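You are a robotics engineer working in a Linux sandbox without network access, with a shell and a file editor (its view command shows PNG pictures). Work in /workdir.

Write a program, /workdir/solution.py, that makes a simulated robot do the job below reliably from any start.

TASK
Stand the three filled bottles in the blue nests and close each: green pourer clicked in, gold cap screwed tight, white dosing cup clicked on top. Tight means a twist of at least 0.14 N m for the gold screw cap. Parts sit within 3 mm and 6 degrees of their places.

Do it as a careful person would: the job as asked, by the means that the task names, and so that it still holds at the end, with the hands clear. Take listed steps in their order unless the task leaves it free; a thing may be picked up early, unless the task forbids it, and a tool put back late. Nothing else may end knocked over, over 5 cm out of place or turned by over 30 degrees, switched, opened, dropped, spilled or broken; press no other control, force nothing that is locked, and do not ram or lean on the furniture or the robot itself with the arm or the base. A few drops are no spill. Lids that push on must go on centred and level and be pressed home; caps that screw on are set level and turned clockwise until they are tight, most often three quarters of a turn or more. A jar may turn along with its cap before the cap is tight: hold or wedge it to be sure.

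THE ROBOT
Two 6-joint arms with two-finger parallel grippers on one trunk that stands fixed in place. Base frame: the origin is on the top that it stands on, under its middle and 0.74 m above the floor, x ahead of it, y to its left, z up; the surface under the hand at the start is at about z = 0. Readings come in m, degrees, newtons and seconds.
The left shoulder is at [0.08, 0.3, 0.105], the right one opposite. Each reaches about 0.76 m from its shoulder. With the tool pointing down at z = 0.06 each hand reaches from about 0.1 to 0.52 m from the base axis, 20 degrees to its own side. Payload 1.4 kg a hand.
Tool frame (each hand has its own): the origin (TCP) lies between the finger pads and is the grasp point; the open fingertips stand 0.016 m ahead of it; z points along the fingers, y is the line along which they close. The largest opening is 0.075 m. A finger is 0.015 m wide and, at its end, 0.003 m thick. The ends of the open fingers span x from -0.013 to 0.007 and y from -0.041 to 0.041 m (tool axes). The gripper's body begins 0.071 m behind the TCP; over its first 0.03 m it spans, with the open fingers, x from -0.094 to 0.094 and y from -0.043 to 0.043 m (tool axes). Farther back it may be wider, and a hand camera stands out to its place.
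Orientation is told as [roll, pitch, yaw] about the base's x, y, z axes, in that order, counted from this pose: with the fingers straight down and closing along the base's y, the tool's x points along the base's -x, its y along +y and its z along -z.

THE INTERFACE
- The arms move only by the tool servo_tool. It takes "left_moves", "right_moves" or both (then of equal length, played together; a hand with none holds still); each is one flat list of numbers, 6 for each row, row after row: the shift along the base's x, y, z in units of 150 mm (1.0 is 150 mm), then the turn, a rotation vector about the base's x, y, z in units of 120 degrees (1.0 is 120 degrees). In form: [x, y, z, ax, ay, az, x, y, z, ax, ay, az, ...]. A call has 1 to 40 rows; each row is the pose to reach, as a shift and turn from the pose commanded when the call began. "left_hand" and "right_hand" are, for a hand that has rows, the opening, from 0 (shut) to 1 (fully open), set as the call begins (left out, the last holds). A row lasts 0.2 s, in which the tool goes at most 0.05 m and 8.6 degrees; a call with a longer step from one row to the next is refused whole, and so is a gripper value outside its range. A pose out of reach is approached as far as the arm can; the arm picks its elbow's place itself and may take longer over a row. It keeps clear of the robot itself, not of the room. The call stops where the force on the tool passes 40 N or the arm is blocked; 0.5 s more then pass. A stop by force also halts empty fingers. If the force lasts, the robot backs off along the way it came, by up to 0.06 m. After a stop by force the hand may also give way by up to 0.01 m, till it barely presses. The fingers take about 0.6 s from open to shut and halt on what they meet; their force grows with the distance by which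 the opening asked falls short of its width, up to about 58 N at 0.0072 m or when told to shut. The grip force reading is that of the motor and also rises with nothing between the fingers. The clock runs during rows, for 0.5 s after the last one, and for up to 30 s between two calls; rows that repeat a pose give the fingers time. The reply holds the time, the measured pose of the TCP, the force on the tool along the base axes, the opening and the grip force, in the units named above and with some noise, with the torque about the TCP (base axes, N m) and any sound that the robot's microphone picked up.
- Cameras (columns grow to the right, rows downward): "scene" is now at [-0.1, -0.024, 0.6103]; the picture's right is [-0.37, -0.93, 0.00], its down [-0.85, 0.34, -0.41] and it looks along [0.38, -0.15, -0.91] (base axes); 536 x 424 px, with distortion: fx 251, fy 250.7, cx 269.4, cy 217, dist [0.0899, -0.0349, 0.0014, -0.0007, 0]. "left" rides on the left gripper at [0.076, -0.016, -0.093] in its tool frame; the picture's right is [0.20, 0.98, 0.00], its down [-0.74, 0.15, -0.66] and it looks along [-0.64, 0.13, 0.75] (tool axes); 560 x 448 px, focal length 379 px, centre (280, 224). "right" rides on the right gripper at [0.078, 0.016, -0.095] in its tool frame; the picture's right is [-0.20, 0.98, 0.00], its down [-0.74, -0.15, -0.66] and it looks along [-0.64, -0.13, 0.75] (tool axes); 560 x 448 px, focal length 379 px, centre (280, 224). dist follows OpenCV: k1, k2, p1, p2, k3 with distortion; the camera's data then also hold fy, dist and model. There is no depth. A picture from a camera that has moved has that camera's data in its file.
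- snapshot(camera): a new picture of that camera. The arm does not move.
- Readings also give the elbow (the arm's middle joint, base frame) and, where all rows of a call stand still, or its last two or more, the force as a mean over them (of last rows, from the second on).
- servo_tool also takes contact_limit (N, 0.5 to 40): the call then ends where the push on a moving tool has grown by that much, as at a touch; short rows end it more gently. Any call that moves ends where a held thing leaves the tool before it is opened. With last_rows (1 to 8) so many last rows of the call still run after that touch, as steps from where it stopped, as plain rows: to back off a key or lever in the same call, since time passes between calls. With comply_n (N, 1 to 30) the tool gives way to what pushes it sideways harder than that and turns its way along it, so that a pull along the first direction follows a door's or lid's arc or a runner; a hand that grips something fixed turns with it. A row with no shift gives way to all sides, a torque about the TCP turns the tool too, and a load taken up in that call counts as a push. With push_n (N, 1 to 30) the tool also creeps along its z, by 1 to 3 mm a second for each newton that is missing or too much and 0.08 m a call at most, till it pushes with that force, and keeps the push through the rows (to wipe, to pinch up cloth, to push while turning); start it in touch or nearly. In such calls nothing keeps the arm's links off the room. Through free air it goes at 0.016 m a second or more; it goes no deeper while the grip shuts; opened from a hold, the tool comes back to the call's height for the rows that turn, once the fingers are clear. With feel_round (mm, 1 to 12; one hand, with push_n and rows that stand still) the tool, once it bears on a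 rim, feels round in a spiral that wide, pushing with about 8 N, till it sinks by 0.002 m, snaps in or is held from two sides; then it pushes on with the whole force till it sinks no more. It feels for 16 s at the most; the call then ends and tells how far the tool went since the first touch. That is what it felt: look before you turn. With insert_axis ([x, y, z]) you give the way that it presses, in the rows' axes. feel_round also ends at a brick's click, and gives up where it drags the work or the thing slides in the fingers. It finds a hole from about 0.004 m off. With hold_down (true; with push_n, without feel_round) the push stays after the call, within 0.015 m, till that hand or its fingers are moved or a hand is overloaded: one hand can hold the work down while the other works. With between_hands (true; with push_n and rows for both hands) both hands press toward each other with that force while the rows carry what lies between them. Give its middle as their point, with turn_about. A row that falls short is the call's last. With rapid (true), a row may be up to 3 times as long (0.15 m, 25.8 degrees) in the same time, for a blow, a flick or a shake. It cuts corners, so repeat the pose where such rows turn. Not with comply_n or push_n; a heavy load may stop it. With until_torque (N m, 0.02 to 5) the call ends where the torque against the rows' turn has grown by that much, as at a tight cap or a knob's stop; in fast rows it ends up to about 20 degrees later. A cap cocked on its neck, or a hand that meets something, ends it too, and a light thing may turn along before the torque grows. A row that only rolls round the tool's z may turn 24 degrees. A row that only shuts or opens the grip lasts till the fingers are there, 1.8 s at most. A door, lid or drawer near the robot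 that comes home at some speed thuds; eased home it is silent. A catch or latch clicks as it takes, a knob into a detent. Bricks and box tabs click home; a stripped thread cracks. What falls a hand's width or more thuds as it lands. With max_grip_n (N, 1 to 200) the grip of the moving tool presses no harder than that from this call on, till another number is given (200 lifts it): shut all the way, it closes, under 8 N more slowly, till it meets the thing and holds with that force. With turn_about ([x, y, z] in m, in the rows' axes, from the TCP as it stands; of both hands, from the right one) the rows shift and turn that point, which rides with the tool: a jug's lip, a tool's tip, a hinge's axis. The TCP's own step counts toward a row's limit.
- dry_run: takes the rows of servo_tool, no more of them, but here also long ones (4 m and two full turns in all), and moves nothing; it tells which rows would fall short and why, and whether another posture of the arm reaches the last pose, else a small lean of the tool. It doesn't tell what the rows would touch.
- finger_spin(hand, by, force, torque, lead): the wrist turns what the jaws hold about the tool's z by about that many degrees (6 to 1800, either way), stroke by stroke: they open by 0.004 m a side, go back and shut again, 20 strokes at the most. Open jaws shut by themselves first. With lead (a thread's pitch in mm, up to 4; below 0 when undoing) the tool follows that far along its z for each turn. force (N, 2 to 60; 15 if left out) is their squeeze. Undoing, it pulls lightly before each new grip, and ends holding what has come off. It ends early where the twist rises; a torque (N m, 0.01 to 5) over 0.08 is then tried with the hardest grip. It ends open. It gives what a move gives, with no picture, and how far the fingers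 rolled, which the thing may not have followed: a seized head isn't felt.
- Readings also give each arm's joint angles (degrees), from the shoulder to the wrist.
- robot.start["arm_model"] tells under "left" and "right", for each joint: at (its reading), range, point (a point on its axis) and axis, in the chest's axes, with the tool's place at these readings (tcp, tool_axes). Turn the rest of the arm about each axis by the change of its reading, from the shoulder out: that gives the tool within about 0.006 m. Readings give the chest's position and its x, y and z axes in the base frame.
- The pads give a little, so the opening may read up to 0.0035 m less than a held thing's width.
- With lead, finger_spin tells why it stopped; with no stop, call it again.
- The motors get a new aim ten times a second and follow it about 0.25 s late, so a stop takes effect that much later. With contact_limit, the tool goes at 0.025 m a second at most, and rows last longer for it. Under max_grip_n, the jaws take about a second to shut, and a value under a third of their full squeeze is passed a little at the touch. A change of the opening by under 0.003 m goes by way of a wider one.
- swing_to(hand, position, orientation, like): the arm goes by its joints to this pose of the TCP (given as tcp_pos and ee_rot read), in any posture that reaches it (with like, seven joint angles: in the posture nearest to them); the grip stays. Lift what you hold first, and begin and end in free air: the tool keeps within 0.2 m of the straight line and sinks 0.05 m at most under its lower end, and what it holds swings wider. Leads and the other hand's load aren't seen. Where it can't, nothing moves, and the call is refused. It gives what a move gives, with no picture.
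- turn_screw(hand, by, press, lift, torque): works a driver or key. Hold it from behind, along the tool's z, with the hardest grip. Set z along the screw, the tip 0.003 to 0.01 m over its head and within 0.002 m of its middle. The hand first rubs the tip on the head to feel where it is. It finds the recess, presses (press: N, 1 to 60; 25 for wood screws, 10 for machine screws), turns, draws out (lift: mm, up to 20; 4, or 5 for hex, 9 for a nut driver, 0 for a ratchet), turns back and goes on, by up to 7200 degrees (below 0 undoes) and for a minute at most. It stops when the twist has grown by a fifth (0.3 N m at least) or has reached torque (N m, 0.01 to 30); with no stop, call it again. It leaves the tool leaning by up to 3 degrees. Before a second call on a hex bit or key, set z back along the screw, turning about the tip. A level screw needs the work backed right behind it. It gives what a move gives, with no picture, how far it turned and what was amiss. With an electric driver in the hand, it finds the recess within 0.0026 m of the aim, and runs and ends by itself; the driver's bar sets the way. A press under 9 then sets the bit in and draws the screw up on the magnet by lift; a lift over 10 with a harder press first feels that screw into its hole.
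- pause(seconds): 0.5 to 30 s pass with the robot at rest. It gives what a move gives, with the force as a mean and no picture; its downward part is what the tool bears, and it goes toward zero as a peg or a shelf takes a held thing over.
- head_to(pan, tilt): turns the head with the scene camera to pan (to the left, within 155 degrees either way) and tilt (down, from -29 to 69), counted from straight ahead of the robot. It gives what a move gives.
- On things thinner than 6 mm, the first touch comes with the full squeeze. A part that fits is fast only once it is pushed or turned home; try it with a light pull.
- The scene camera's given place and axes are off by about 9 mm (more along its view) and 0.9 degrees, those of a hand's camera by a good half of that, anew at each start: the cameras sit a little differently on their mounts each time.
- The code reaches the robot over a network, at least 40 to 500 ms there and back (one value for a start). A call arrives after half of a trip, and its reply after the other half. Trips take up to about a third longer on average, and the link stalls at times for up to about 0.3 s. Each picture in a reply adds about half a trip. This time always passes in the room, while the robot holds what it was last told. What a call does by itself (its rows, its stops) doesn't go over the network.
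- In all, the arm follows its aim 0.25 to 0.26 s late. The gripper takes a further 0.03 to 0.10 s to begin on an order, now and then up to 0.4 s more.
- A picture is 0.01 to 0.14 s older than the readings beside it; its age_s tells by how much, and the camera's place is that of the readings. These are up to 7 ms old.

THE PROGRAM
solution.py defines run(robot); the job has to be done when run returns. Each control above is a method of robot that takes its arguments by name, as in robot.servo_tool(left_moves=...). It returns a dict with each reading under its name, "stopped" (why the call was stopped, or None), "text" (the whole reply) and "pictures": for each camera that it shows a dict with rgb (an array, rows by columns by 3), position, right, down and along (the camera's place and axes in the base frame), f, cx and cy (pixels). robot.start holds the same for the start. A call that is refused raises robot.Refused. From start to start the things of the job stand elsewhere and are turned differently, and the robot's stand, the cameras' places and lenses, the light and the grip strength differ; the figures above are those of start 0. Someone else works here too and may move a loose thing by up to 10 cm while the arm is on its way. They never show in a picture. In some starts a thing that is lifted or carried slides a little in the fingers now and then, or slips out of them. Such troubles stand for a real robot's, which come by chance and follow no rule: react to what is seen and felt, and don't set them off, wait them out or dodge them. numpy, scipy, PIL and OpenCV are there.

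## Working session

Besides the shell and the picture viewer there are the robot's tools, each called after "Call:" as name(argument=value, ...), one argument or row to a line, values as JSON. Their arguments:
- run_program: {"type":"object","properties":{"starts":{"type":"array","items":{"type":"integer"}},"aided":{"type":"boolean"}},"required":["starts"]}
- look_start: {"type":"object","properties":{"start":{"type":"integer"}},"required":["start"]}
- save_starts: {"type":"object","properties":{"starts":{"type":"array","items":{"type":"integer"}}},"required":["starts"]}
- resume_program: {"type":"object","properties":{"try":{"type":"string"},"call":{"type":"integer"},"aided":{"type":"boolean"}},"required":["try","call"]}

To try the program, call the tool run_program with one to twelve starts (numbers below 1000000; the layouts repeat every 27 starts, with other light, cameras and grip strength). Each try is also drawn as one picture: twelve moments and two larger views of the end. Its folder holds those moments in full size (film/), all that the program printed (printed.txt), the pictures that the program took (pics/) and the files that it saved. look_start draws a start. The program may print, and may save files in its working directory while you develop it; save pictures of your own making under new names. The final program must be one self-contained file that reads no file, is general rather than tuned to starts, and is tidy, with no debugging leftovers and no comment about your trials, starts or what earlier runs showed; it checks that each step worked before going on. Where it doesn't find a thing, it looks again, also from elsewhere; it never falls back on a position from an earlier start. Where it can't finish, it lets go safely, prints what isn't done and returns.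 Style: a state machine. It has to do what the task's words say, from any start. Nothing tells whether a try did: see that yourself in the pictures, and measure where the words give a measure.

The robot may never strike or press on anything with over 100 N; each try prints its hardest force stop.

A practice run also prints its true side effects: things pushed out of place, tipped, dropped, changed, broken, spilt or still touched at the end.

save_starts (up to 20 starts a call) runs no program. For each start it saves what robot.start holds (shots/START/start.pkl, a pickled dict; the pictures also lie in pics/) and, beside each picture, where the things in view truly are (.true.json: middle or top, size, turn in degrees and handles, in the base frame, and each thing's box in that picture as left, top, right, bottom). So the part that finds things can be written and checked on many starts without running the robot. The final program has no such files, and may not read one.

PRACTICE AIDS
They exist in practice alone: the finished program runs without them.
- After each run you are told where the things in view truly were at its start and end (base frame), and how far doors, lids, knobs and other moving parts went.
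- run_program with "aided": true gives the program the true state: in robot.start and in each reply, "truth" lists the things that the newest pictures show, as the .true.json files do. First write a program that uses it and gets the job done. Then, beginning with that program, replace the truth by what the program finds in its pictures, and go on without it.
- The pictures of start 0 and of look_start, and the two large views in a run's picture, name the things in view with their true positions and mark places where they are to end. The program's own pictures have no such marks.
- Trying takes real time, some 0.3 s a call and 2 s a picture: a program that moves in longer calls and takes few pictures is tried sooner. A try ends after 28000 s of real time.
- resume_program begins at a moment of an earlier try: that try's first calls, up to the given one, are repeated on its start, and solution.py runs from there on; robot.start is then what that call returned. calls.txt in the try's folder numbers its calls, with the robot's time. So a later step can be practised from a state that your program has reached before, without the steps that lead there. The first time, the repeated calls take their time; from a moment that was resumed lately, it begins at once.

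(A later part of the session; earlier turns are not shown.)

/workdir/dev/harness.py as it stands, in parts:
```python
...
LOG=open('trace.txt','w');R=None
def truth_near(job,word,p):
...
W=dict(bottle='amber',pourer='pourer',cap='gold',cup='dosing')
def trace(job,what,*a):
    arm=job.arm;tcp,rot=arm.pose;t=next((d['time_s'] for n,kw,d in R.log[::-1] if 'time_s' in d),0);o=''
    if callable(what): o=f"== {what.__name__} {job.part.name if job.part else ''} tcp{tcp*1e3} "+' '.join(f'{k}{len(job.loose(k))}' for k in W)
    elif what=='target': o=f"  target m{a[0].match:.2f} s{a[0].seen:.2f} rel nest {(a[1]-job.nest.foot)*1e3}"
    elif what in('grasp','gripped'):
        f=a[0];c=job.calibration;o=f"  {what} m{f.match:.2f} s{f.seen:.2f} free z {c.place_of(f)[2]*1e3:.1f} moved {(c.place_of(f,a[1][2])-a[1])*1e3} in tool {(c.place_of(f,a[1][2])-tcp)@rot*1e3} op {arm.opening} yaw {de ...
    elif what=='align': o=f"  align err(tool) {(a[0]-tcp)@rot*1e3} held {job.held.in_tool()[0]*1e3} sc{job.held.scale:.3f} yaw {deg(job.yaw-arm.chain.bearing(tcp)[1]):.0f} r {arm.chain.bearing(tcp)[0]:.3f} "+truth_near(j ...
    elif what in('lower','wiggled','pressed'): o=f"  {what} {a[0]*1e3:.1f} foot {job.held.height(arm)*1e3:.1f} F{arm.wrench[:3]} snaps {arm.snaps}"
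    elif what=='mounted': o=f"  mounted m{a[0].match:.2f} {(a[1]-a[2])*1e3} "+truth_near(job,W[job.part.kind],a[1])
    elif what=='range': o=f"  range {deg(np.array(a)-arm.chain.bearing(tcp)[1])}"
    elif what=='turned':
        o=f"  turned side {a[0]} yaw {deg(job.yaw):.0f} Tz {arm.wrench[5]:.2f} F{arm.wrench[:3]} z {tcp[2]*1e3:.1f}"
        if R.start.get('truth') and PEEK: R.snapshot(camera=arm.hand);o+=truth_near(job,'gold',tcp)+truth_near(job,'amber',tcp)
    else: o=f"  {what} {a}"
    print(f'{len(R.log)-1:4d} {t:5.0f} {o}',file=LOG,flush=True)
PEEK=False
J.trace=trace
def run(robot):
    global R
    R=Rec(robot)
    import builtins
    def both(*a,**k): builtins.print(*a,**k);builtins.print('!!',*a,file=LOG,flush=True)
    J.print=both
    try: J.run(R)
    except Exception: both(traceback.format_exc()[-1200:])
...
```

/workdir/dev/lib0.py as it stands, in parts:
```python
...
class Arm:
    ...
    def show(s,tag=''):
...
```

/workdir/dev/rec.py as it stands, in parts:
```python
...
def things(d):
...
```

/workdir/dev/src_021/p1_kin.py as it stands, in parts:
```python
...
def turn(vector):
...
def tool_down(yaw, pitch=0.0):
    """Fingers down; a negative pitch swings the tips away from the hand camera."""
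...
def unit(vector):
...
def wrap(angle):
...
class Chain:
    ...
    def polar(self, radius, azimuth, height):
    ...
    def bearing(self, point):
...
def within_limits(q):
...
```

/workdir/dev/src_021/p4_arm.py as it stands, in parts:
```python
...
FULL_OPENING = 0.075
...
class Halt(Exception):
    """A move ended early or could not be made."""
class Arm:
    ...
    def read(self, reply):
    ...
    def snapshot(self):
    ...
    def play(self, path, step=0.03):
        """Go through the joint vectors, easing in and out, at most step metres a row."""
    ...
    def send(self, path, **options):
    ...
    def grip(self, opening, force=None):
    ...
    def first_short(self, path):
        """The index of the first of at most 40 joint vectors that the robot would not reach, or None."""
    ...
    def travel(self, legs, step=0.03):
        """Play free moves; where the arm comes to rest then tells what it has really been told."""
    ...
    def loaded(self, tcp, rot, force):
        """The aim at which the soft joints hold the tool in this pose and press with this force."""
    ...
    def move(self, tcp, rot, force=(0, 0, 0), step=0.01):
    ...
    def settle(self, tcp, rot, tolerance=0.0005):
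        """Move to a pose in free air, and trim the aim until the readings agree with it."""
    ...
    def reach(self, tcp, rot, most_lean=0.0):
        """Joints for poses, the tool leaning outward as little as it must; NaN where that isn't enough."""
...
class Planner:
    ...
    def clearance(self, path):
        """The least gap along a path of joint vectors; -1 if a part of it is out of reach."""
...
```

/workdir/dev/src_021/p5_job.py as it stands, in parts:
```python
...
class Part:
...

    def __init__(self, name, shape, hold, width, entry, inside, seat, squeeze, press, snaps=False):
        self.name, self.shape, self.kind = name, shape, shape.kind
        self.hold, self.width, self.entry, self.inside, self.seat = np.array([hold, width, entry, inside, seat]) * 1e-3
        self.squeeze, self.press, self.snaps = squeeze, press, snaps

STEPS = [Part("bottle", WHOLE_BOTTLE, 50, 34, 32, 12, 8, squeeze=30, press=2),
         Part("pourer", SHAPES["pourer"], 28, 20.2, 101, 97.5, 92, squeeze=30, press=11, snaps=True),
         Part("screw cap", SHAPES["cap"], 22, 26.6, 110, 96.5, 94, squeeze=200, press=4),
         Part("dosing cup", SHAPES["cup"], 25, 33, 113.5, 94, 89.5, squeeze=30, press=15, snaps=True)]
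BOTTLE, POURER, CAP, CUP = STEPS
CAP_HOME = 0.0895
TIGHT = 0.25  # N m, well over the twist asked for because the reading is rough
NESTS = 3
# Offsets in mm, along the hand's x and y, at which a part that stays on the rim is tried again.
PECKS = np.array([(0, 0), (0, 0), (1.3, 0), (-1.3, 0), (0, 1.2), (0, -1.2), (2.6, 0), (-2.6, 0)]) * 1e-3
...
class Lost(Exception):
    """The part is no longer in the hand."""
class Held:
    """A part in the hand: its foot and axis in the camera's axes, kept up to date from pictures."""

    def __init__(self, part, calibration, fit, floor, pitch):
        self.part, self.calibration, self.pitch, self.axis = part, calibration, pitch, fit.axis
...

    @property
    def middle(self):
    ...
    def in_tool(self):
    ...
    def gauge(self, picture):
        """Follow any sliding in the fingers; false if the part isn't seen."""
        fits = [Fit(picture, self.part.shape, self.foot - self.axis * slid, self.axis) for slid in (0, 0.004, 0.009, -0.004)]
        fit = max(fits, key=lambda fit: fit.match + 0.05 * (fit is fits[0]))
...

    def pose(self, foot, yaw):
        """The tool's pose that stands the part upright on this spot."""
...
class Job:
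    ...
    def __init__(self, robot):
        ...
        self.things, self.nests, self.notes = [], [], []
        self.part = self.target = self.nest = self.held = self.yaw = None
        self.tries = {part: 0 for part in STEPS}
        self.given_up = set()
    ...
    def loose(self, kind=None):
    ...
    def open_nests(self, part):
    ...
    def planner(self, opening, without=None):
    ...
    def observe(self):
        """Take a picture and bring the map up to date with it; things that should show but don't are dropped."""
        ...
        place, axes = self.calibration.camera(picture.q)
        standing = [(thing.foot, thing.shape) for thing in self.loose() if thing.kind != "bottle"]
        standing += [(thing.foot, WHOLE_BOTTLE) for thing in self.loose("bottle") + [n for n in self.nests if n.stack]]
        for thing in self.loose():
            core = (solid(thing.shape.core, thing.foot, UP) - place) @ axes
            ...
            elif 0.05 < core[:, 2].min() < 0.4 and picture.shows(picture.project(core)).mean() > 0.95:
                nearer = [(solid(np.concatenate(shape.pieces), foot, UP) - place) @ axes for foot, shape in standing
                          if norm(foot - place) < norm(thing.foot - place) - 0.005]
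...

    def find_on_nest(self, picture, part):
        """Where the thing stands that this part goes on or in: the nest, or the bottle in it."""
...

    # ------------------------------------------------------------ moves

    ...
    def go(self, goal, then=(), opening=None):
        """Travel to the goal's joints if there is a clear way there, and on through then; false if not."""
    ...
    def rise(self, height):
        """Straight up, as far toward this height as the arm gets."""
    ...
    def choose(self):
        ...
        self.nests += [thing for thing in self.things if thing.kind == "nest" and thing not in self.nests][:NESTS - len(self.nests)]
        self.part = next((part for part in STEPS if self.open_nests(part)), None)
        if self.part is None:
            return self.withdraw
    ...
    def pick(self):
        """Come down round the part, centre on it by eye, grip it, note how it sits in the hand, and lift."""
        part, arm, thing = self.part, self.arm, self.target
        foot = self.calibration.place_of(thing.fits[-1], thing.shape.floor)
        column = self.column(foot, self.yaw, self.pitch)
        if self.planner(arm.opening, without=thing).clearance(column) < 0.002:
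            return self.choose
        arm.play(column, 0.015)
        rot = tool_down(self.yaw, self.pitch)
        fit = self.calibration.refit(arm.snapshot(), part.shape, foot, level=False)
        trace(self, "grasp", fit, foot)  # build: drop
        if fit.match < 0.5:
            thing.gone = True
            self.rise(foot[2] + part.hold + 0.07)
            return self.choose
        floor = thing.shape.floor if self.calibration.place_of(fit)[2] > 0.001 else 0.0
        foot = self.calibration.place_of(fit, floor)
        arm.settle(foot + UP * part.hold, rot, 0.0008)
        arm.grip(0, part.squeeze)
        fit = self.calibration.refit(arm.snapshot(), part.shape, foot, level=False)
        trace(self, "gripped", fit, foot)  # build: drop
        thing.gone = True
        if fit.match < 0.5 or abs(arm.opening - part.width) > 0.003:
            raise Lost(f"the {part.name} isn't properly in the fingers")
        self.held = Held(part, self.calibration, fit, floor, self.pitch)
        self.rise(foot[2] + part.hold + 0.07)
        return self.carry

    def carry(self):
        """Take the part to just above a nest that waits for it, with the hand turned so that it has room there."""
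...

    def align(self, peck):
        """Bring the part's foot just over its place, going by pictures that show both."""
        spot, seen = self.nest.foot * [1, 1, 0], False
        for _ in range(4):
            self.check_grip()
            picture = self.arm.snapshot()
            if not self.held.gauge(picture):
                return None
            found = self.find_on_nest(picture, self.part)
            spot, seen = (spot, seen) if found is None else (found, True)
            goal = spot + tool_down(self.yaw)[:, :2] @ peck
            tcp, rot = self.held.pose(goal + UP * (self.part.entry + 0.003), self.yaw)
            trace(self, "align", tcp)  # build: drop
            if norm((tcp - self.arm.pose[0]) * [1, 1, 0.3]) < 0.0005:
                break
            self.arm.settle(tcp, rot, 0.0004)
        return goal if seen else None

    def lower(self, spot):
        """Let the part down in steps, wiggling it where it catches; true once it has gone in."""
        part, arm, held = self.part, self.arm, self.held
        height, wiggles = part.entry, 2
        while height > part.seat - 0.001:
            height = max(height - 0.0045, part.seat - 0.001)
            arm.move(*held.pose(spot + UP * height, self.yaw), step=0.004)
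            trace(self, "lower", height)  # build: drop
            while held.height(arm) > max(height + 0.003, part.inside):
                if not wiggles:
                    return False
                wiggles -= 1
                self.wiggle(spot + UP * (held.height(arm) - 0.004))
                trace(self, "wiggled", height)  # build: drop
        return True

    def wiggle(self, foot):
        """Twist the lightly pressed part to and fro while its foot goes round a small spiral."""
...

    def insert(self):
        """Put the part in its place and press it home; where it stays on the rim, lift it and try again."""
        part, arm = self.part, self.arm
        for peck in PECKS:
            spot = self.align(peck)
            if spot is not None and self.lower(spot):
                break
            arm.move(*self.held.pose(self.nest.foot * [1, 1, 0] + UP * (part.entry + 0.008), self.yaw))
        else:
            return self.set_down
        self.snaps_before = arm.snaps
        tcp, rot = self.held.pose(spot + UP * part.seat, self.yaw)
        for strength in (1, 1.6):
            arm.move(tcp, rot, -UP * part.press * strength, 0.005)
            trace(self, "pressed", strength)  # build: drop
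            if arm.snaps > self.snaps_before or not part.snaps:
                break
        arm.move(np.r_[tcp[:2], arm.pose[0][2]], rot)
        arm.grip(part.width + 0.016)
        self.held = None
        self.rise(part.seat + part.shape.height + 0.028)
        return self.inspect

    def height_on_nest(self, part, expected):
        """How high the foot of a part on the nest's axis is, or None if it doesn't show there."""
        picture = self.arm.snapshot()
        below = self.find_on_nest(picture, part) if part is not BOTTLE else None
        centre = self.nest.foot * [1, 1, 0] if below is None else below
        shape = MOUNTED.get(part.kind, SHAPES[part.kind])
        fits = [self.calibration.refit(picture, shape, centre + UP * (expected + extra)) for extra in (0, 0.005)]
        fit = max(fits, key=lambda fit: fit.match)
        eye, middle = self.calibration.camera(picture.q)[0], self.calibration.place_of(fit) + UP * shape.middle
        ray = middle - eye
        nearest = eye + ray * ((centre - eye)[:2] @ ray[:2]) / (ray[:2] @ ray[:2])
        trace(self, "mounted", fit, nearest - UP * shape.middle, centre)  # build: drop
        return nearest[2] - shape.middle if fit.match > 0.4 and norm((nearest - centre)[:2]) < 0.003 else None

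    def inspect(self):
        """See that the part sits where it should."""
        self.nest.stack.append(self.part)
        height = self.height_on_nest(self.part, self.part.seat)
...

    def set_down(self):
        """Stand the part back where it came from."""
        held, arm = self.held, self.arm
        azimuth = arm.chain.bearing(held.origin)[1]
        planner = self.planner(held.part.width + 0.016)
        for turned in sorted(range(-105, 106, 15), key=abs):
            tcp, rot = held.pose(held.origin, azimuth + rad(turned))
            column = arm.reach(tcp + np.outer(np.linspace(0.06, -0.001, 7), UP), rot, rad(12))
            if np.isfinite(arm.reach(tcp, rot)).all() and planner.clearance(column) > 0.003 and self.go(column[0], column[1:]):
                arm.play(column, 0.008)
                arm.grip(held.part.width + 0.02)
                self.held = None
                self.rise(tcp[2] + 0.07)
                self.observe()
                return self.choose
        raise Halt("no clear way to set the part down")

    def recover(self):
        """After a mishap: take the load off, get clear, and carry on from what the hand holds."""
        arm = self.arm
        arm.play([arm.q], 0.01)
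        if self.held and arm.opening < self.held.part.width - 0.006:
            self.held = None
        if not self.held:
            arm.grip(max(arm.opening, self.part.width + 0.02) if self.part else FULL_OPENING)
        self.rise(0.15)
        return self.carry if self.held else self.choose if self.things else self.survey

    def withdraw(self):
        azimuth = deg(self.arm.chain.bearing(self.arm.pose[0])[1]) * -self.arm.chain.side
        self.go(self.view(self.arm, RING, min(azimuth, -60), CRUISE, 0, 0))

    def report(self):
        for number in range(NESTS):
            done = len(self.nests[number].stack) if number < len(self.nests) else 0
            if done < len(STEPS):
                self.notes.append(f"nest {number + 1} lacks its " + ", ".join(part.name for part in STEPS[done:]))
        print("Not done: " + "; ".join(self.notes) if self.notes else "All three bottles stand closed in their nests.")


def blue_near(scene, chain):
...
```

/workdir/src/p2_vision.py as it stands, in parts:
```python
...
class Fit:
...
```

```bash
cd /workdir && python - <<'EOF'
s=open('src/p5_job.py').read()
def rep(a,b,new,incl=False):
    global s
    i=s.index(a);j=s.index(b,i);s=s[:i]+new+s[j:]
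s=s.replace('''    def __init__(self, name, shape, hold, width, entry, inside, seat, squeeze, press, snaps=False):
        self.name, self.shape, self.kind = name, shape, shape.kind
''','''    def __init__(self, name, kind, hold, width, entry, inside, seat, squeeze, press, snaps=False):
        self.name, self.kind, self.shape = name, kind, CLOSE_SHAPES[kind]
        self.lean = rad(1) if kind == "bottle" else 1e-5
''')
s=s.replace('"bottle", WHOLE_BOTTLE, 50','"bottle", "bottle", 50').replace('SHAPES["pourer"], 28','"pourer", 28').replace('SHAPES["cap"], 22','"cap", 22').replace('SHAPES["cup"], 25','"cup", 25')
s=s.replace('TIGHT = 0.25  # N m, well over the twist asked for because the reading is rough\n','TIGHT = 0.22  # N m, well over the twist asked for because the reading is rough\nCAP_PRESS, WEDGE_PUSH, WEDGE_LEAN = 20, 13, rad(4.5)\n')
rep('    def __init__(self, part, calibration, fit, floor, pitch):','    @property','''    def __init__(self, part, calibration, fit, pitch):
        self.part, self.calibration, self.pitch = part, calibration, pitch
        self.foot, self.axis, self.origin = fit.foot, fit.axis, calibration.place_of(fit)

''')
rep('        fits = [Fit(picture, self.part.shape, self.foot - self.axis * slid','    def pose(self, foot, yaw)','''        shape, (across, between, _) = self.part.shape, self.calibration.mount()[1]
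        spans = np.array([0.012 * self.axis, 0.006 * across, 0.0015 * between])
        rough = scan(picture, shape, self.foot - 0.003 * self.axis, self.axis, spans)
        fit = Fit(picture, shape, rough, self.axis, lean=self.part.lean)
        trace(self, "gauge", fit)  # build: drop
        if fit.match < 0.45:
            return False
        shift, ray = fit.foot - self.foot, unit(self.middle)
        deeper = ray * (shift @ ray)
        slid = norm(shift - 0.65 * deeper) > 0.0008
        self.foot, self.axis = fit.foot if slid else fit.foot - deeper, fit.axis
        return True

''')
s=s.replace('''        self.part = self.target = self.nest = self.held = self.yaw = None
''','''        self.part = self.target = self.nest = self.held = self.yaw = self.pitch = None
        self.felt_home, self.attempts = False, 0
''')
s=s.replace('''        standing = [(thing.foot, thing.shape) for thing in self.loose() if thing.kind != "bottle"]
        standing += [(thing.foot, WHOLE_BOTTLE) for thing in self.loose("bottle") + [n for n in self.nests if n.stack]]
''','''        standing = [(thing.foot, thing.shape) for thing in self.loose()]
        standing += [(nest.foot + UP * done.seat, done.shape) for nest in self.nests for done in nest.stack]
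''').replace('np.concatenate(shape.pieces), foot, UP','np.concatenate(shape.bulk), foot, UP')
rep('    def find_on_nest(','    # ------------------------------------------------------------ moves','''    def find_place(self, picture):
        """The point on the bench under the middle of the nest, or of the bottle in it; None if that doesn't show."""
        calibration, nest = self.calibration, self.nest
        place, axes = calibration.camera(picture.q)
        parts = STEPS[:STEPS.index(self.part) + (not self.held)]
        bodies = [[(solid(piece, nest.foot + UP * z, UP) - place) @ axes for piece in part.shape.bulk
                   for z in (part.seat, min(part.seat, CAP_HOME))] for part in parts]
        in_hand = [solid(piece, self.held.foot, self.held.axis) for piece in self.part.shape.bulk] if self.held else []
        fit = calibration.locate(picture, nest.shape, nest.foot, 0.006, 0.003, picture.covered(sum(bodies, in_hand), 4))
        foot = calibration.place_of(fit)
        trace(self, "target", fit, foot)  # build: drop
        if not fit.good(0.25):
            return None
        if self.part is BOTTLE:
            return foot
        seat = UP * BOTTLE.seat
        fit = calibration.locate(picture, SHOULDER_RING, foot + seat, 0.006, 0, picture.covered(sum(bodies[1:], in_hand), 4))
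        trace(self, "target", fit, calibration.place_of(fit))  # build: drop
        return calibration.place_of(fit) - seat if fit.good(0.15) else None

''')
rep('        foot = self.calibration.place_of(thing.fits[-1], thing.shape.floor)','        return self.carry\n\n    def carry','''        foot = self.calibration.place_of(thing.fits[-1], thing.shape.floor)
        column = self.column(foot, self.yaw, self.pitch)
        if self.planner(arm.opening, without=thing).clearance(column) < 0.002:
            return self.choose
        arm.play(column, 0.015)
        thing.gone = True
        return self.grasp(foot)

    def grasp(self, foot):
        """With the fingers round the part: centre on it by eye, grip it, note how it sits in the hand, and lift."""
        part, arm = self.part, self.arm
        fit = self.calibration.locate(arm.snapshot(), part.shape, foot, 0.008, 0.006)
        trace(self, "grasp", fit, foot)  # build: drop
        if fit.match < 0.5:
            self.rise(foot[2] + part.hold + 0.07)
            return self.choose
        foot = self.calibration.place_of(fit)
        arm.settle(foot + UP * part.hold, tool_down(self.yaw, self.pitch), 0.0008)
        arm.grip(0, part.squeeze)
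        fit = self.calibration.locate(arm.snapshot(), part.shape, foot, 0.005, 0.003, lean=part.lean)
        trace(self, "gripped", fit, foot)  # build: drop
        if fit.match < 0.5 or abs(arm.opening - part.width) > 0.003:
            raise Lost(f"the {part.name} isn't properly in the fingers")
        self.held = Held(part, self.calibration, fit, self.pitch)
        self.rise(foot[2] + part.hold + 0.07)
''')
s=s.replace('''"""Come down round the part, centre on it by eye, grip it, note how it sits in the hand, and lift."""
        part, arm, thing = self.part, self.arm, self.target''','''"""Come down round the part and take it."""
        arm, thing = self.arm, self.target''')
s=s.replace('''        self.part = next((part for part in STEPS if self.open_nests(part)), None)
''','''        self.part, self.nest = next((part for part in STEPS if self.open_nests(part)), None), None
''')
rep('    def align(self, peck)','    def wiggle(','''    def align(self, peck):
        """Bring the part's foot just over its place, going by pictures that show both; returns that place."""
        spot = None
        for _ in range(4):
            self.check_grip()
            picture = self.arm.snapshot()
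            found = self.find_place(picture) if self.held.gauge(picture) else None
            if found is None:
                break
            spot = found + tool_down(self.yaw)[:, :2] @ peck
            tcp, rot = self.held.pose(spot + UP * (self.part.entry + 0.003), self.yaw)
            trace(self, "align", tcp)  # build: drop
            if norm((tcp - self.arm.pose[0]) * [1, 1, 0.3]) < 0.0006:
                break
            self.arm.settle(tcp, rot, 0.0004)
        return spot

    def lower(self, spot):
        """Let the part down in steps, wiggling it where it catches; true once it has gone in."""
        part, arm, held = self.part, self.arm, self.held
        height, wiggles, snaps = part.entry, 2, arm.snaps
        while height > part.seat - 0.001 and arm.snaps == snaps:
            height = max(height - 0.0045, part.seat - 0.001)
            arm.move(*held.pose(spot + UP * height, self.yaw), step=0.004)
            trace(self, "lower", height, spot)  # build: drop
            while held.height(arm) - spot[2] > max(height + 0.003, part.inside) and arm.snaps == snaps:
                if not wiggles:
                    return False
                wiggles -= 1
                self.wiggle(np.r_[spot[:2], held.height(arm) - 0.004])
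                trace(self, "wiggled", height, spot)  # build: drop
        return True

''')
rep('    def insert(self):','    def set_down(self):','''    def insert(self):
        """Put the part in its place and press it home; where it stays on the rim, lift it and try again."""
        part, arm, snaps = self.part, self.arm, self.arm.snaps
        for peck in PECKS:
            spot = self.align(peck)
            if spot is not None and self.lower(spot):
                break
            arm.move(*self.held.pose(self.nest.foot + UP * (part.entry + 0.012), self.yaw))
        else:
            return self.set_down
        for strength in (1, 1.6)[:1 + part.snaps]:
            if arm.snaps == snaps:
                self.press(self.held.pose(spot, self.yaw), part.press * strength)
        self.felt_home, self.attempts = part is BOTTLE or part.snaps and arm.snaps > snaps, 0
        arm.grip(part.width + 0.016)
        self.held = None
        return self.inspect

    def press(self, pose, force):
        """Press down with this force from the height at which the tool is, then ease off."""
        for push in (force, force, 0):
            self.arm.move(np.r_[pose[0][:2], self.arm.pose[0][2]], pose[1], -UP * push, 0.005)
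            trace(self, "pressed", push / 1e3, self.nest.foot)  # build: drop

    def sight_on_nest(self):
        """The place under the part that is on the nest and the height of its foot, or None if it doesn't show."""
        part, picture = self.part, self.arm.snapshot()
        spot, shape = self.find_place(picture), MOUNTED_SHAPES[part.kind]
        if spot is None:
            return None
        fit = self.calibration.locate(picture, shape, spot + UP * (part.seat + 0.004), 0.004, 0.01)
        eye = self.calibration.camera(picture.q)[0]
        ray = self.calibration.place_of(fit) + UP * shape.middle - eye
        foot = eye + ray * ((spot - eye)[:2] @ ray[:2]) / (ray[:2] @ ray[:2]) - UP * shape.middle
        trace(self, "mounted", fit, foot, spot)  # build: drop
        if fit.match < 0.5:
            return None
        return spot, (self.calibration.place_of(fit) if part is BOTTLE else foot)[2] - spot[2]

    def inspect(self):
        """Look at the part on the nest, and see to whatever it still needs."""
        part, arm = self.part, self.arm
        self.rise(part.seat + part.shape.height + 0.028)
        sight = self.sight_on_nest()
        for height in (0.03, 0.045):
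            if sight is None:
                above = self.nest.foot + UP * (part.seat + part.shape.height + height)
                arm.travel([[arm.reach(above, tool_down(self.yaw), rad(12))]])
                sight = self.sight_on_nest()
        if sight is None:
            if self.felt_home and part.snaps:
                self.nest.stack.append(part)
            return self.choose
        self.spot, height = sight
        self.attempts += 1
        home = CAP_HOME if part is CAP else part.seat
        if self.felt_home and height < home + (0.006 if part is BOTTLE else 0.003):
            self.nest.stack.append(part)
        elif self.attempts > 5:
            self.given_up.add(self.nest)
        elif height > part.inside + 0.003:
            arm.move(self.spot + UP * (height + part.hold), tool_down(self.yaw))
            self.pitch = 0.0
            return self.grasp(self.spot + UP * height)
        elif part is CAP:
            self.turns_left = (height - CAP_HOME) / 0.003
            return self.screw
        else:
            return self.press_home
        return self.choose

    def press_home(self):
        """Press the part down with the fingertips."""
        part, arm, snaps = self.part, self.arm, self.arm.snaps
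        tcp, rot = self.spot + UP * (part.seat + part.shape.height + 0.016), tool_down(self.yaw)
        arm.settle(tcp + UP * 0.012, rot)
        arm.grip(0.014)
        arm.move(tcp, rot, step=0.004)
        self.press((tcp, rot), 2 if part is BOTTLE else 14 + 5 * self.attempts)
        self.felt_home = arm.snaps > snaps or part is BOTTLE or self.attempts > 2
        arm.move(tcp + UP * 0.012, rot)
        arm.grip(part.width + 0.016)
        return self.inspect

    def screwing_aim(self, yaw, press=0, side=0):
        """The aim that presses on the cap; side (1 or -1) leans it toward one finger, to wedge the bottle in its nest."""
        sideways = tool_down(yaw)[:, 1] * side
        tcp = self.spot + UP * (CAP_HOME + CAP.hold + 0.002) + 0.006 * sideways
        rot = turn(np.cross(UP, sideways) * WEDGE_LEAN) @ tool_down(yaw)
        return self.arm.loaded(tcp, rot, WEDGE_PUSH * sideways - press * UP)

    def stroke_range(self, side):
        """The highest and lowest yaw, from the present one, through which the hand can turn the cap."""
        ends = []
        for sense in (1, -1):
            yaws, count = self.yaw + sense * rad(np.arange(0, 200, 5)), 40
            for load in ((0, 0), (CAP_PRESS, side)):
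                path = np.array([self.screwing_aim(yaw, *load) for yaw in yaws[:count]])
                count = int(np.cumprod(within_limits(path)).sum())
                short = self.arm.first_short(path[:count]) if count else None
                count = max(count if short is None else short - 1, 1)
            ends.append(yaws[count - 1])
        trace(self, "range", *ends)  # build: drop
        return ends

    def screw(self):
        """Turn the cap down stroke by stroke, pressing so that the bottle stays put."""
        self.arm.settle(self.spot + UP * (CAP_HOME + CAP.hold + 0.002), tool_down(self.yaw), 0.0008)
        high, low = self.stroke_range(0)
        wanted = np.clip(self.turns_left, 0, 1.5) * 2 * np.pi
        strokes = int(np.ceil(wanted / max(high - low, rad(10))))
        for _ in range(strokes):
            angle = min(wanted / strokes, high - low)
            self.stroke((high + low + angle) / 2, angle, 0)
        return self.tighten

    def tighten(self):
        """Wedge the bottle and turn on until the twist rises."""
        azimuth = self.arm.chain.bearing(self.spot)[1]
        side, (high, low) = max(((side, self.stroke_range(side)) for side in (1, -1)), key=lambda way: way[1][0] - way[1][1])
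        angle = min(high - low, rad(75))
        start = np.clip(azimuth + angle / 2, low + angle, high)
        for _ in range(int(rad(300) / max(angle, rad(20)))):
            self.felt_home = self.stroke(start, angle, side)
            if self.felt_home:
                break
        return self.inspect

    def stroke(self, start, angle, side):
        """Grip the cap at the start yaw, turn it clockwise and let go; true if the twist rose to that of a tight cap."""
        arm, tight = self.arm, False
        arm.play([self.screwing_aim(yaw) for yaw in np.linspace(self.yaw, start, 30)])
        self.yaw = start
        arm.grip(0, CAP.squeeze)
        if abs(arm.opening - CAP.width) > 0.003:
            raise Lost("the screw cap isn't between the fingers")
        arm.play([self.screwing_aim(start, CAP_PRESS, side)], 0.012)
        trace(self, "turned", side)  # build: drop
        path = [self.screwing_aim(yaw, CAP_PRESS, side) for yaw in np.linspace(start, start - angle, 38)]
        try:
            arm.send(path, until_torque=TIGHT) if side else arm.play(path)
        except Halt as stop:
            trace(self, "halt", str(stop))  # build: drop
            if not re.search("torque|twist", str(stop)):
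                raise
            tight = True
        rot = arm.pose[1]
        self.yaw = start + wrap(np.arctan2(-rot[0, 1], rot[1, 1]) - start + angle / 2) - angle / 2
        trace(self, "turned", side)  # build: drop
        arm.play([self.screwing_aim(self.yaw)], 0.012)
        arm.grip(CAP.width + 0.016)
        trace(self, "turned", 9)  # build: drop
        return tight

''')
rep('    def set_down(self):','    def withdraw(','''    def set_down(self):
        """Stand the part on the bench again, if it was far off then nearer, to take it anew."""
        held, arm = self.held, self.arm
        radius, azimuth = arm.chain.bearing(held.origin)
        spots = [arm.chain.polar(r, azimuth + rad(aside), 0) for aside in (0, 10, -10, 20, -20) for r in (0.38, 0.34, 0.3)]
        spots = [spot for spot in spots if all(norm((thing.foot - spot)[:2]) > (0.06 if thing.kind == "bottle" else 0.1)
                                               for thing in self.loose() + self.nests)]
        planner, self.nest = self.planner(held.part.width + 0.02), None
        for spot in spots if held.pitch else [self.source] + spots:
            for turned in sorted(range(-105, 106, 15), key=abs):
                tcp, rot = held.pose(spot, arm.chain.bearing(spot)[1] + rad(turned))
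                column = arm.reach(tcp + np.outer(np.linspace(0.06, 0.012, 7), UP), rot, rad(12))
                if np.isfinite(arm.reach(tcp, rot)).all() and planner.clearance(column) > 0.003 and self.go(column[0], column[1:]):
                    self.yaw = arm.chain.bearing(spot)[1] + rad(turned)
                    held.gauge(arm.snapshot())
                    tcp, rot = held.pose(spot, self.yaw)
                    arm.settle(tcp + UP * 0.012, rot, 0.001)
                    arm.move(tcp, rot, -3 * UP, 0.004)
                    arm.grip(held.part.width + 0.02)
                    self.held = None
                    self.rise(tcp[2] + 0.07)
                    self.observe()
                    return self.choose
        raise Halt("no clear way to set the part down")

    def recover(self):
        """After a mishap: take the load off, get clear, and carry on from what the hand holds."""
        arm = self.arm
        arm.play([arm.q], 0.01)
        if self.held and arm.opening < self.held.part.width - 0.006:
            self.held = None
        if not self.held:
            arm.grip(max(arm.opening, self.part.width + 0.02) if self.part else FULL_OPENING)
        self.rise(0.15)
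        if self.held:
            return self.carry
        if self.nest:
            self.felt_home = False
            return self.inspect
        return self.choose if self.things else self.survey

''')
s=s.replace('''        thing.gone = True
        return self.grasp(foot)''','''        thing.gone, self.source = True, foot
        return self.grasp(foot)''').replace('radius, azimuth = arm.chain.bearing(held.origin)','azimuth = arm.chain.bearing(self.source)[1]')
s=s.replace('self.foot, self.axis, self.origin = fit.foot, fit.axis, calibration.place_of(fit)','self.foot, self.axis = fit.foot, fit.axis')
s=s.replace('self.part = self.target = self.nest = self.held = self.yaw = self.pitch = None\n        self.felt_home, self.attempts = False, 0','self.part = self.target = self.source = self.nest = self.spot = self.held = self.yaw = self.pitch = None\n        self.felt_home, self.attempts, self.turns_left = False, 0, 0.0')
open('src/p5_job.py','w').write(s)

s=open('dev/harness.py').read()
i=s.index('def trace(');j=s.index('PEEK=False')
s=s[:i]+'''def trace(job,what,*a):
    if what=='gauge':
        G[0]=a[0];return
    arm=job.arm;tcp,rot=arm.pose;t=next((d['time_s'] for n,kw,d in R.log[::-1] if 'time_s' in d),0);o=''
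    if callable(what): o=f"== {what.__name__} {job.part.name if job.part else ''} tcp{tcp*1e3} "+' '.join(f'{k}{len(job.loose(k))}' for k in W)
    elif what=='target': o=f"  target {a[0].shape.kind} m{a[0].match:.2f} s{a[0].seen:.2f} rel nest {(a[1]-job.nest.foot)*1e3}"
    elif what in('grasp','gripped'):
        f=a[0];c=job.calibration;o=f"  {what} m{f.match:.2f} s{f.seen:.2f} moved {(c.place_of(f)-a[1])*1e3} in tool {(c.place_of(f)-tcp)@rot*1e3} op {arm.opening} yaw {deg(job.yaw-arm.chain.bearing(tcp)[1]):.0f} pitch {deg(job.pitch):.0f} r {arm.chain.bearing(tcp)[0]:.3f}"
    elif what=='align': o=f"  align m{G[0].match:.2f} err {(a[0]-tcp)@rot*1e3} held {job.held.in_tool()[0]*1e3} ax{deg(job.held.in_tool()[1][:2])} yaw {deg(job.yaw-arm.chain.bearing(tcp)[1]):.0f} r {arm.chain.bearing(tcp)[0]:.3f} z {job.held.height(arm)*1e3:.1f} "+truth_near(job,W[job.part.kind],tcp)
    elif what in('lower','wiggled','pressed'):
        f=(tcp+rot@job.held.in_tool()[0] if job.held else tcp)-a[1];o=f"  {what} {a[0]*1e3:.1f} foot {f[2]*1e3:.1f} off{(f@tool_down(job.yaw))[:2]*1e3} F{arm.wrench[:3]} snaps {arm.snaps}"
    elif what=='mounted': o=f"  mounted m{a[0].match:.2f} {(a[1]-a[2])*1e3} own {(job.calibration.place_of(a[0])-a[2])*1e3} "+truth_near(job,W[job.part.kind],a[1])
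    elif what=='range': o=f"  range {deg(np.array(a)-arm.chain.bearing(tcp)[1])}"
    elif what=='turned':
        o=f"  turned side {a[0]} yaw {deg(job.yaw):.0f} Tz {arm.wrench[5]:.2f} F{arm.wrench[:3]@rot} off {(tcp-job.spot)@tool_down(job.yaw)*1e3} op {arm.opening}"
        if R.start.get('truth') and PEEK:
            R.snapshot(camera=arm.hand);R.log[-1][1]['peek']=1;g,b=(nearest(w,tcp) for w in('gold','amber'))
            if g and b:o+=f" T rel {(b['yaw']-g['yaw'])%360:.0f} bottle {b['yaw']:.0f} tilt {b['tilt']} z {g['foot_top_z'][0]}"
    else: o=f"  {what} {a}"
    print(f'{len(R.log)-1:4d} {t:5.0f} {o}',file=LOG,flush=True)
G=[None]
def nearest(word,p):
    return min([t for t in things(R.log[-1][2]) if word in t['name']],key=lambda t:norm(np.array(t['centre'])-p),default=None)
'''+s[j:]
open('dev/harness.py','w').write(s)
EOF
cat solution.py; cd src && python -c "import p5_job"
```

```text
import sys;sys.path[:0]=['/workdir/dev']
import harness
harness.PEEK=True
run=harness.run
```

Call:
run_program(
  starts=[3],
  aided=true,
)

```text
start 3: the program ran to its end; ended at 1328 s after 726 calls; force stops 0; side effects: none; picture: runs/022_start3/film.png
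truly, at the start (base frame, m): filled amber bottle middle [0.117, -0.085, 0.047], turned -105.0 degrees; filled amber bottle middle [0.184, 0.056, 0.047], turned -162.0 degrees; filled amber bottle middle [0.104, 0.022, 0.047], turned -103.0 degrees; green pourer middle [0.14, -0.459, 0.013], turned 145.0 degrees; gold screw cap middle [0.194, -0.497, 0.016], turned 145.0 degrees; white dosing cup middle [0.249, -0.534, 0.017], turned 145.0 degrees; green pourer middle [0.103, -0.513, 0.013], turned 145.0 degrees; gold screw cap middle [0.157, -0.551, 0.016], turned 145.0 degrees; white dosing cup middle [0.211, -0.589, 0.017], turned 145.0 degrees; green pourer middle [0.065, -0.568, 0.013], turned 145.0 degrees; gold screw cap middle [0.119, -0.605, 0.016], turned 145.0 degrees; white dosing cup middle [0.173, -0.643, 0.017], turned 145.0 degrees; grey closure tray middle [0.157, -0.551, 0.006], turned -125.0 degrees
truly, at the end (base frame, m): filled amber bottle middle [0.195, -0.3, 0.055], turned 155.0 degrees; filled amber bottle middle [0.195, -0.2, 0.055], turned 157.0 degrees; filled amber bottle middle [0.195, -0.1, 0.055], turned -143.0 degrees; white dosing cup middle [0.195, -0.2, 0.103], turned -142.0 degrees; white dosing cup middle [0.195, -0.3, 0.103], turned -150.0 degrees; white dosing cup middle [0.195, -0.1, 0.103], turned -98.0 degrees; grey closure tray middle [0.157, -0.551, 0.006], turned -125.0 degrees; leaflet middle [0.46, -0.266, 0.133], turned -80.0 degrees
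All three bottles stand closed in their nests.
```

```bash
cd /workdir/runs/022_start3 && sq(){ sed 's/  */ /g;s/\[ /[/g'; }; grep -v target trace.txt | sq | cut -c1-190 | awk 'NR<=28 || (/screw cap/ && !s){s=1} NR<=28' ; echo ...; grep -v target trace.txt | sq | awk '/choose screw cap/{c++} /approach screw cap/{a++} a==1' | cut -c1-190; echo; grep -c . trace.txt; grep -E "wiggled|!!" trace.txt | sq
```

```text
 0 0 == survey tcp[66.2 -570.8 119.6] bottle0 pourer0 cap0 cup0
 43 80 == choose tcp[200.5 -457.6 189.4] bottle3 pourer3 cap3 cup3
 43 80 == approach bottle tcp[200.5 -457.6 189.4] bottle3 pourer3 cap3 cup3
 51 103 == pick bottle tcp[115.1 -80.3 125.8] bottle3 pourer3 cap3 cup3
 53 107 grasp m0.77 s1.00 moved [-0.1 -1.5 0.9] in tool [2.4 -0.7 51.4] op 0.06 yaw -0 pitch 0 r 0.229
 58 116 gripped m0.97 s0.62 moved [1.8 -0.6 -0.2] in tool [-0.1 -1.1 50.2] op 0.0344 yaw 0 pitch 0 r 0.226
 59 119 == carry bottle tcp[116.6 -81.4 117.6] bottle2 pourer3 cap3 cup3
 67 133 == insert bottle tcp[191.5 -295.4 95.5] bottle2 pourer3 cap3 cup3
 68 133 align m0.97 err [-0.9 0.2 9.8] held [0.1 -0. 50.2] ax[-0.6 -1. ] yaw -23 r 0.132 z 45.4 T[amber [0.192, -0.299, 0.093] yaw157 tilt1 z0.046]
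 73 139 align m0.91 err [0.3 -0.1 -0.6] held [0.1 -0. 50.1] ax[-0.6 -1. ] yaw -23 r 0.132 z 34.9 T[amber [0.193, -0.299, 0.082] yaw157 tilt1 z0.036]
 74 142 lower 27.5 foot 28.7 off[-1.8 0.5] F[-0.2 -0.2 -1.7] snaps 0
 75 143 lower 23.0 foot 24.4 off[-1.2 0.7] F[-0.7 0.3 -0.3] snaps 0
 76 145 lower 18.5 foot 19.3 off[-0.8 0.5] F[0. 0.1 -0.8] snaps 0
 77 146 lower 14.0 foot 15.8 off[-0.8 0.7] F[-0.1 0. -0.2] snaps 0
 78 148 lower 9.5 foot 11.2 off[-0.7 0.2] F[-0.3 0.4 -0.6] snaps 0
 79 149 lower 7.0 foot 9.0 off[-0.9 0.4] F[-0.4 -0.1 -1. ] snaps 0
 80 151 pressed 2.0 foot 9.6 off[-0.4 0.1] F[0.3 0.7 -0.4] snaps 0
 81 152 pressed 2.0 foot 9.6 off[-0.3 0.1] F[-0.1 -0.3 -1.3] snaps 0
 82 153 pressed 0.0 foot 9.6 off[-0.2 0.2] F[0.5 0. -1.9] snaps 0
 83 155 == inspect bottle tcp[193.3 -295.3 59.8] bottle2 pourer3 cap3 cup3
 85 158 mounted m1.00 [0.1 0.2 9.3] own [1.6 -1.1 6.2] T[amber [0.195, -0.3, 0.055] yaw159 tilt0 z0.008]
 85 158 == choose bottle tcp[194.5 -295.4 128.4] bottle2 pourer3 cap3 cup3
 85 158 == approach bottle tcp[194.5 -295.4 128.4] bottle2 pourer3 cap3 cup3
 93 173 == pick bottle tcp[183.5 62.3 123.7] bottle2 pourer3 cap3 cup3
 95 176 grasp m0.79 s1.00 moved [-0.9 -0.8 1.6] in tool [1.9 -0.4 49.3] op 0.0601 yaw -0 pitch 0 r 0.383
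 99 184 gripped m0.98 s0.60 moved [0.5 -0.1 0.3] in tool [-0.6 -0.9 49.1] op 0.0339 yaw -0 pitch 0 r 0.380
 100 187 == carry bottle tcp[181.9 61.7 122.1] bottle1 pourer3 cap3 cup3
 106 200 == insert bottle tcp[191. -195.3 95.3] bottle1 pourer3 cap3 cup3
...
 294 502 == approach screw cap tcp[192.6 -94.8 135.1] bottle0 pourer0 cap3 cup3
 302 517 == pick screw cap tcp[192.3 -495. 87.4] bottle0 pourer0 cap3 cup3
 304 520 grasp m0.92 s1.00 moved [-0.4 0.4 -1.4] in tool [1.2 0.7 24.9] op 0.0523 yaw -15 pitch 0 r 0.235
 310 529 gripped m0.95 s0.52 moved [0. -0.2 0.3] in tool [0.6 -0.7 20.7] op 0.0271 yaw -15 pitch 0 r 0.235
 311 532 == carry screw cap tcp[194.4 -494.4 91. ] bottle0 pourer0 cap2 cup3
 317 544 == insert screw cap tcp[192.3 -295.8 144.6] bottle0 pourer0 cap2 cup3
 318 544 align m0.86 err [-2.9 0.3 9.6] held [1.2 -0.5 21. ] ax[0. 0.1] yaw -15 r 0.132 z 123.6 T[gold [0.19, -0.299, 0.136] yaw-157 tilt1 z0.124]
 322 549 align m0.90 err [-0.6 -0.2 -0.2] held [1.2 -0.6 21.1] ax[0. 0.1] yaw -15 r 0.135 z 113.6 T[gold [0.193, -0.299, 0.126] yaw-157 tilt0 z0.114]
 323 551 lower 105.5 foot 106.4 off[-1.1 0.8] F[0.5 0. 1. ] snaps 3
 324 553 lower 101.0 foot 102.2 off[-0.4 0.2] F[0.3 0.5 0.5] snaps 3
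 325 554 lower 96.5 foot 97.5 off[-0.3 0.3] F[-0.2 -0.8 0.3] snaps 3
 326 556 lower 93.0 foot 93.0 off[0.2 -0. ] F[0.5 -0.5 -0.5] snaps 3
 327 558 pressed 4.0 foot 93.3 off[-1.8 -0. ] F[0.5 0.5 2.7] snaps 3
 328 559 pressed 4.0 foot 93.3 off[-1.5 0.1] F[0.8 -0.5 5.4] snaps 3
 329 560 pressed 0.0 foot 93.5 off[-1.5 -0.1] F[-0.4 -0.9 0.8] snaps 3
 330 562 == inspect screw cap tcp[195.4 -297. 114.6] bottle0 pourer0 cap2 cup3
 332 564 mounted m0.83 [0.1 0.2 93.3] own [0.2 0.1 93.1] T[gold [0.195, -0.3, 0.106] yaw-157 tilt0 z0.094]
 332 564 == screw screw cap tcp[196.6 -297.3 144.7] bottle0 pourer0 cap2 cup3
 338 568 range [125.2 -119.8]
 342 580 turned side 0 yaw 119 Tz -0.01 F[-0.9 -0. -17.5] off [-1. 2. -111.9] op 0.0269 T rel 316 bottle 159 tilt 1 z 0.093
 345 592 turned side 0 yaw -110 Tz 0.01 F[-0.6 -0.2 -16.2] off [-2.1 -2.2 -109.9] op 0.027 T rel 185 bottle 157 tilt 2 z 0.092
 348 596 turned side 9 yaw -110 Tz 0.01 F[-0. 0.9 -0.7] off [-1.6 -0.6 -112. ] op 0.0428 T rel 185 bottle 157 tilt 0 z 0.092
 353 612 turned side 0 yaw 119 Tz 0.03 F[0.8 -0.5 -18.7] off [-1.5 0. -111.9] op 0.027 T rel 185 bottle 157 tilt 1 z 0.092
 356 624 turned side 0 yaw -110 Tz 0.03 F[1.2 0.2 -17.2] off [-1.7 -3. -110.5] op 0.0269 T rel 53 bottle 156 tilt 2 z 0.09
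 359 628 turned side 9 yaw -110 Tz -0.01 F[0.4 0.4 -0.5] off [-0.1 -1.3 -112.9] op 0.0431 T rel 53 bottle 156 tilt 0 z 0.09
 359 628 == tighten screw cap tcp[192.9 -296.2 114.2] bottle0 pourer0 cap2 cup3
 363 628 range [43.3 -131.7]
 365 628 range [-111.7 -111.7]
 369 644 turned side 1 yaw 39 Tz 0.01 F[-0.3 -11.9 -17.3] off [-0.9 11.5 -112.3] op 0.0267 T rel 54 bottle 157 tilt 5 z 0.089
 371 655 turned side 1 yaw -35 Tz 0.23 F[1. -10.2 -16.1] off [-3.5 9.7 -111.7] op 0.0267 T rel 122 bottle 153 tilt 4 z 0.089
 374 660 turned side 9 yaw -35 Tz -0.03 F[0.3 0.5 -0.5] off [-1.4 0.4 -112.3] op 0.043 T rel 122 bottle 154 tilt 0 z 0.089
 378 670 turned side 1 yaw 39 Tz 0.10 F[-0.5 -12.1 -18.7] off [0.4 11. -111.7] op 0.0271 T rel 123 bottle 154 tilt 5 z 0.089
 379 675 halt ('stopped in row 10 (right hand): the torque grew by the amount asked; the commanded pose is now the measured one',)
 380 675 turned side 1 yaw 26 Tz 0.07 F[1.2 -0.5 -0.7] off [-0.1 6.8 -113.3] op 0.0271 T rel 136 bottle 154 tilt 4 z 0.089
 383 679 turned side 9 yaw 26 Tz 0.00 F[0.5 1. -0.2] off [2.7 2.1 -112.7] op 0.0429 T rel 136 bottle 154 tilt 0 z 0.089
 383 679 == inspect screw cap tcp[190.9 -295.8 113.9] bottle0 pourer0 cap2 cup3
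 385 681 mounted m0.87 [0. -0.1 88.5] own [-0. -0.1 88.6] T[gold [0.194, -0.3, 0.101] yaw18 tilt0 z0.089]
 385 681 == choose screw cap tcp[183.2 -296.5 143.8] bottle0 pourer0 cap2 cup3

392
 617 1137 wiggled 109.0 foot 109.5 off[-1. 0.3] F[0.3 0.6 -0.2] snaps 3
 665 1218 wiggled 104.5 foot 108.3 off[-0.4 -0.1] F[0.2 0.4 0.1] snaps 4
 667 1224 wiggled 104.5 foot 104.5 off[-0.2 0.1] F[0.1 0.1 1.3] snaps 4
!! All three bottles stand closed in their nests.
```

```bash
cd /workdir && cat > dev/summ.py <<'EOF'
"""compact summary of traces: python summ.py 023"""
import sys,glob,re,os
for d in sorted(sum((glob.glob(f'/workdir/runs/{a}*') for a in sys.argv[1:]),[])):
    if not os.path.exists(d+'/trace.txt'):continue
    L=open(d+'/trace.txt').read().split('\n');o='';turns=[];rel=None;kind='';notes=[]
    for l in L:
        m=re.search(r'== (\w+) (\w*)',l)
        if m:
            st,k=m.groups();k=dict(bottle='B',pourer='P',screw='C',dosing='D').get(k,'')
            if st=='pick':
                o+=' '+k;rel=None
                if k=='C':turns.append(0)
            o+=dict(search='[search]',set_down='[down]',recover='[rec]',press_home='[poke]').get(st,'');first=True
        elif ' gripped ' in l:
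            p=re.search(r'pitch (-?\d+)',l)[1];o+='' if p in('0','-0') else f'({p})'
        elif ' wiggled ' in l:o+='w'
        elif ' align ' in l:
            if not first and not prev_align:o+='^'
            first=False
        elif ' turned ' in l:
            m=re.search(r'T rel (\d+)',l)
            if m:
                r=int(m[1])
                if rel is not None:turns[-1]+=(r-rel+45)%360-45
                rel=r
            if 'side 9' in l:o+='s'
        elif ' halt ' in l:o+='T'
        elif l.startswith('!!') or l.startswith('  File') or 'Error' in l:notes.append(l[:170])
        if ' target ' not in l:prev_align=' align ' in l
    print(os.path.basename(d),re.sub(r's{4,}',lambda m:f's{len(m[0])}',o),'turn',turns if any(turns) else '')
    for n in notes[:8]+notes[8:][-1:]:
        if 'All three' not in n:print('    ',n)
EOF
cat > dev/tr.sh <<'EOF'
#!/bin/bash
# tr.sh RUN FROM TO [pattern to drop]
awk -v a=$2 -v b=$3 '$1+0==$1{n=$1} n>=a&&n<=b' /workdir/runs/$1/trace.txt | grep -vE "${4:-target}" | sed 's/  */ /g;s/\[ /[/g' | cut -c1-200
EOF
chmod +x dev/tr.sh; python dev/summ.py 022
```

```text
022_start3  B B B P P P CsssTs CsssTs CsssTs Dw Dww D turn [540, 541, 541]
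```

Call:
run_program(
  starts=[8,16,0,15,22,1],
  aided=true,
)

```text
start 8: the simulator could not run this start; take another

start 16: the simulator could not run this start; take another

start 0: the simulator could not run this start; take another

start 15: the simulator could not run this start; take another

start 22: the simulator could not run this start; take another

start 1: the simulator could not run this start; take another
```

```bash
cd /workdir; ls -d runs/02*; ls runs/023* 2>/dev/null | head; df -h . | tail -1; du -sh runs; free -m | head -2
```

```text
runs/020_start3
runs/021_start3
runs/022_start3
runs/023_start0
runs/023_start1
runs/023_start15
runs/023_start16
runs/023_start22
runs/023_start8
runs/023_start0:
pics
printed.txt
solution.py
trace.txt

runs/023_start1:
pics
printed.txt
solution.py
/dev/vda        252G  2.3G   79G   3% /
670M	runs
               total        used        free      shared  buff/cache   available
Mem:            3984         311        3735          13         123        3673
```

Call:
run_program(
  starts=[8],
  aided=true,
)

```text
start 8: the program ran to its end; ended at 1236 s after 793 calls; force stops 0; side effects: none; picture: runs/024_start8/film.png
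truly, at the start (base frame, m): filled amber bottle middle [0.025, -0.504, 0.047], turned 75.0 degrees; filled amber bottle middle [0.275, -0.607, 0.047], turned 89.0 degrees; filled amber bottle middle [0.349, -0.472, 0.047], turned 103.0 degrees; green pourer middle [0.267, -0.049, 0.013], turned -28.0 degrees; gold screw cap middle [0.209, -0.018, 0.016], turned -28.0 degrees; white dosing cup middle [0.15, 0.013, 0.017], turned -28.0 degrees; green pourer middle [0.298, 0.009, 0.013], turned -28.0 degrees; gold screw cap middle [0.24, 0.04, 0.016], turned -28.0 degrees; white dosing cup middle [0.182, 0.071, 0.017], turned -28.0 degrees; green pourer middle [0.329, 0.067, 0.013], turned -28.0 degrees; gold screw cap middle [0.271, 0.099, 0.016], turned -28.0 degrees; white dosing cup middle [0.213, 0.13, 0.017], turned -28.0 degrees; grey closure tray middle [0.24, 0.04, 0.006], turned 62.0 degrees
truly, at the end (base frame, m): filled amber bottle middle [0.154, -0.25, 0.055], turned 173.0 degrees; filled amber bottle middle [0.155, -0.15, 0.055], turned 175.0 degrees; filled amber bottle middle [0.155, -0.35, 0.055], turned 82.0 degrees; white dosing cup middle [0.155, -0.15, 0.103], turned -61.0 degrees; white dosing cup middle [0.155, -0.35, 0.103], turned -133.0 degrees; white dosing cup middle [0.154, -0.25, 0.103], turned 6.0 degrees; leaflet middle [-0.148, -0.253, 0.133], turned 91.0 degrees
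approach: right hand out of reach, approached as far as the arm can: row 3 (row 3: joint 4 at its end (1 is at the shoulder); short by 0.009 m and 3.0 degrees)
recover: right hand out of reach, approached as far as the arm can: row 1 (row 1: joint 4 at its end (1 is at the shoulder); short by 0.004 m and 1.0 degrees)
recover: right hand out of reach, approached as far as the arm can: row 1 (row 1: joint 4 at its end (1 is at the shoulder); short by 0.006 m and 1.0 degrees)
All three bottles stand closed in their nests.
```

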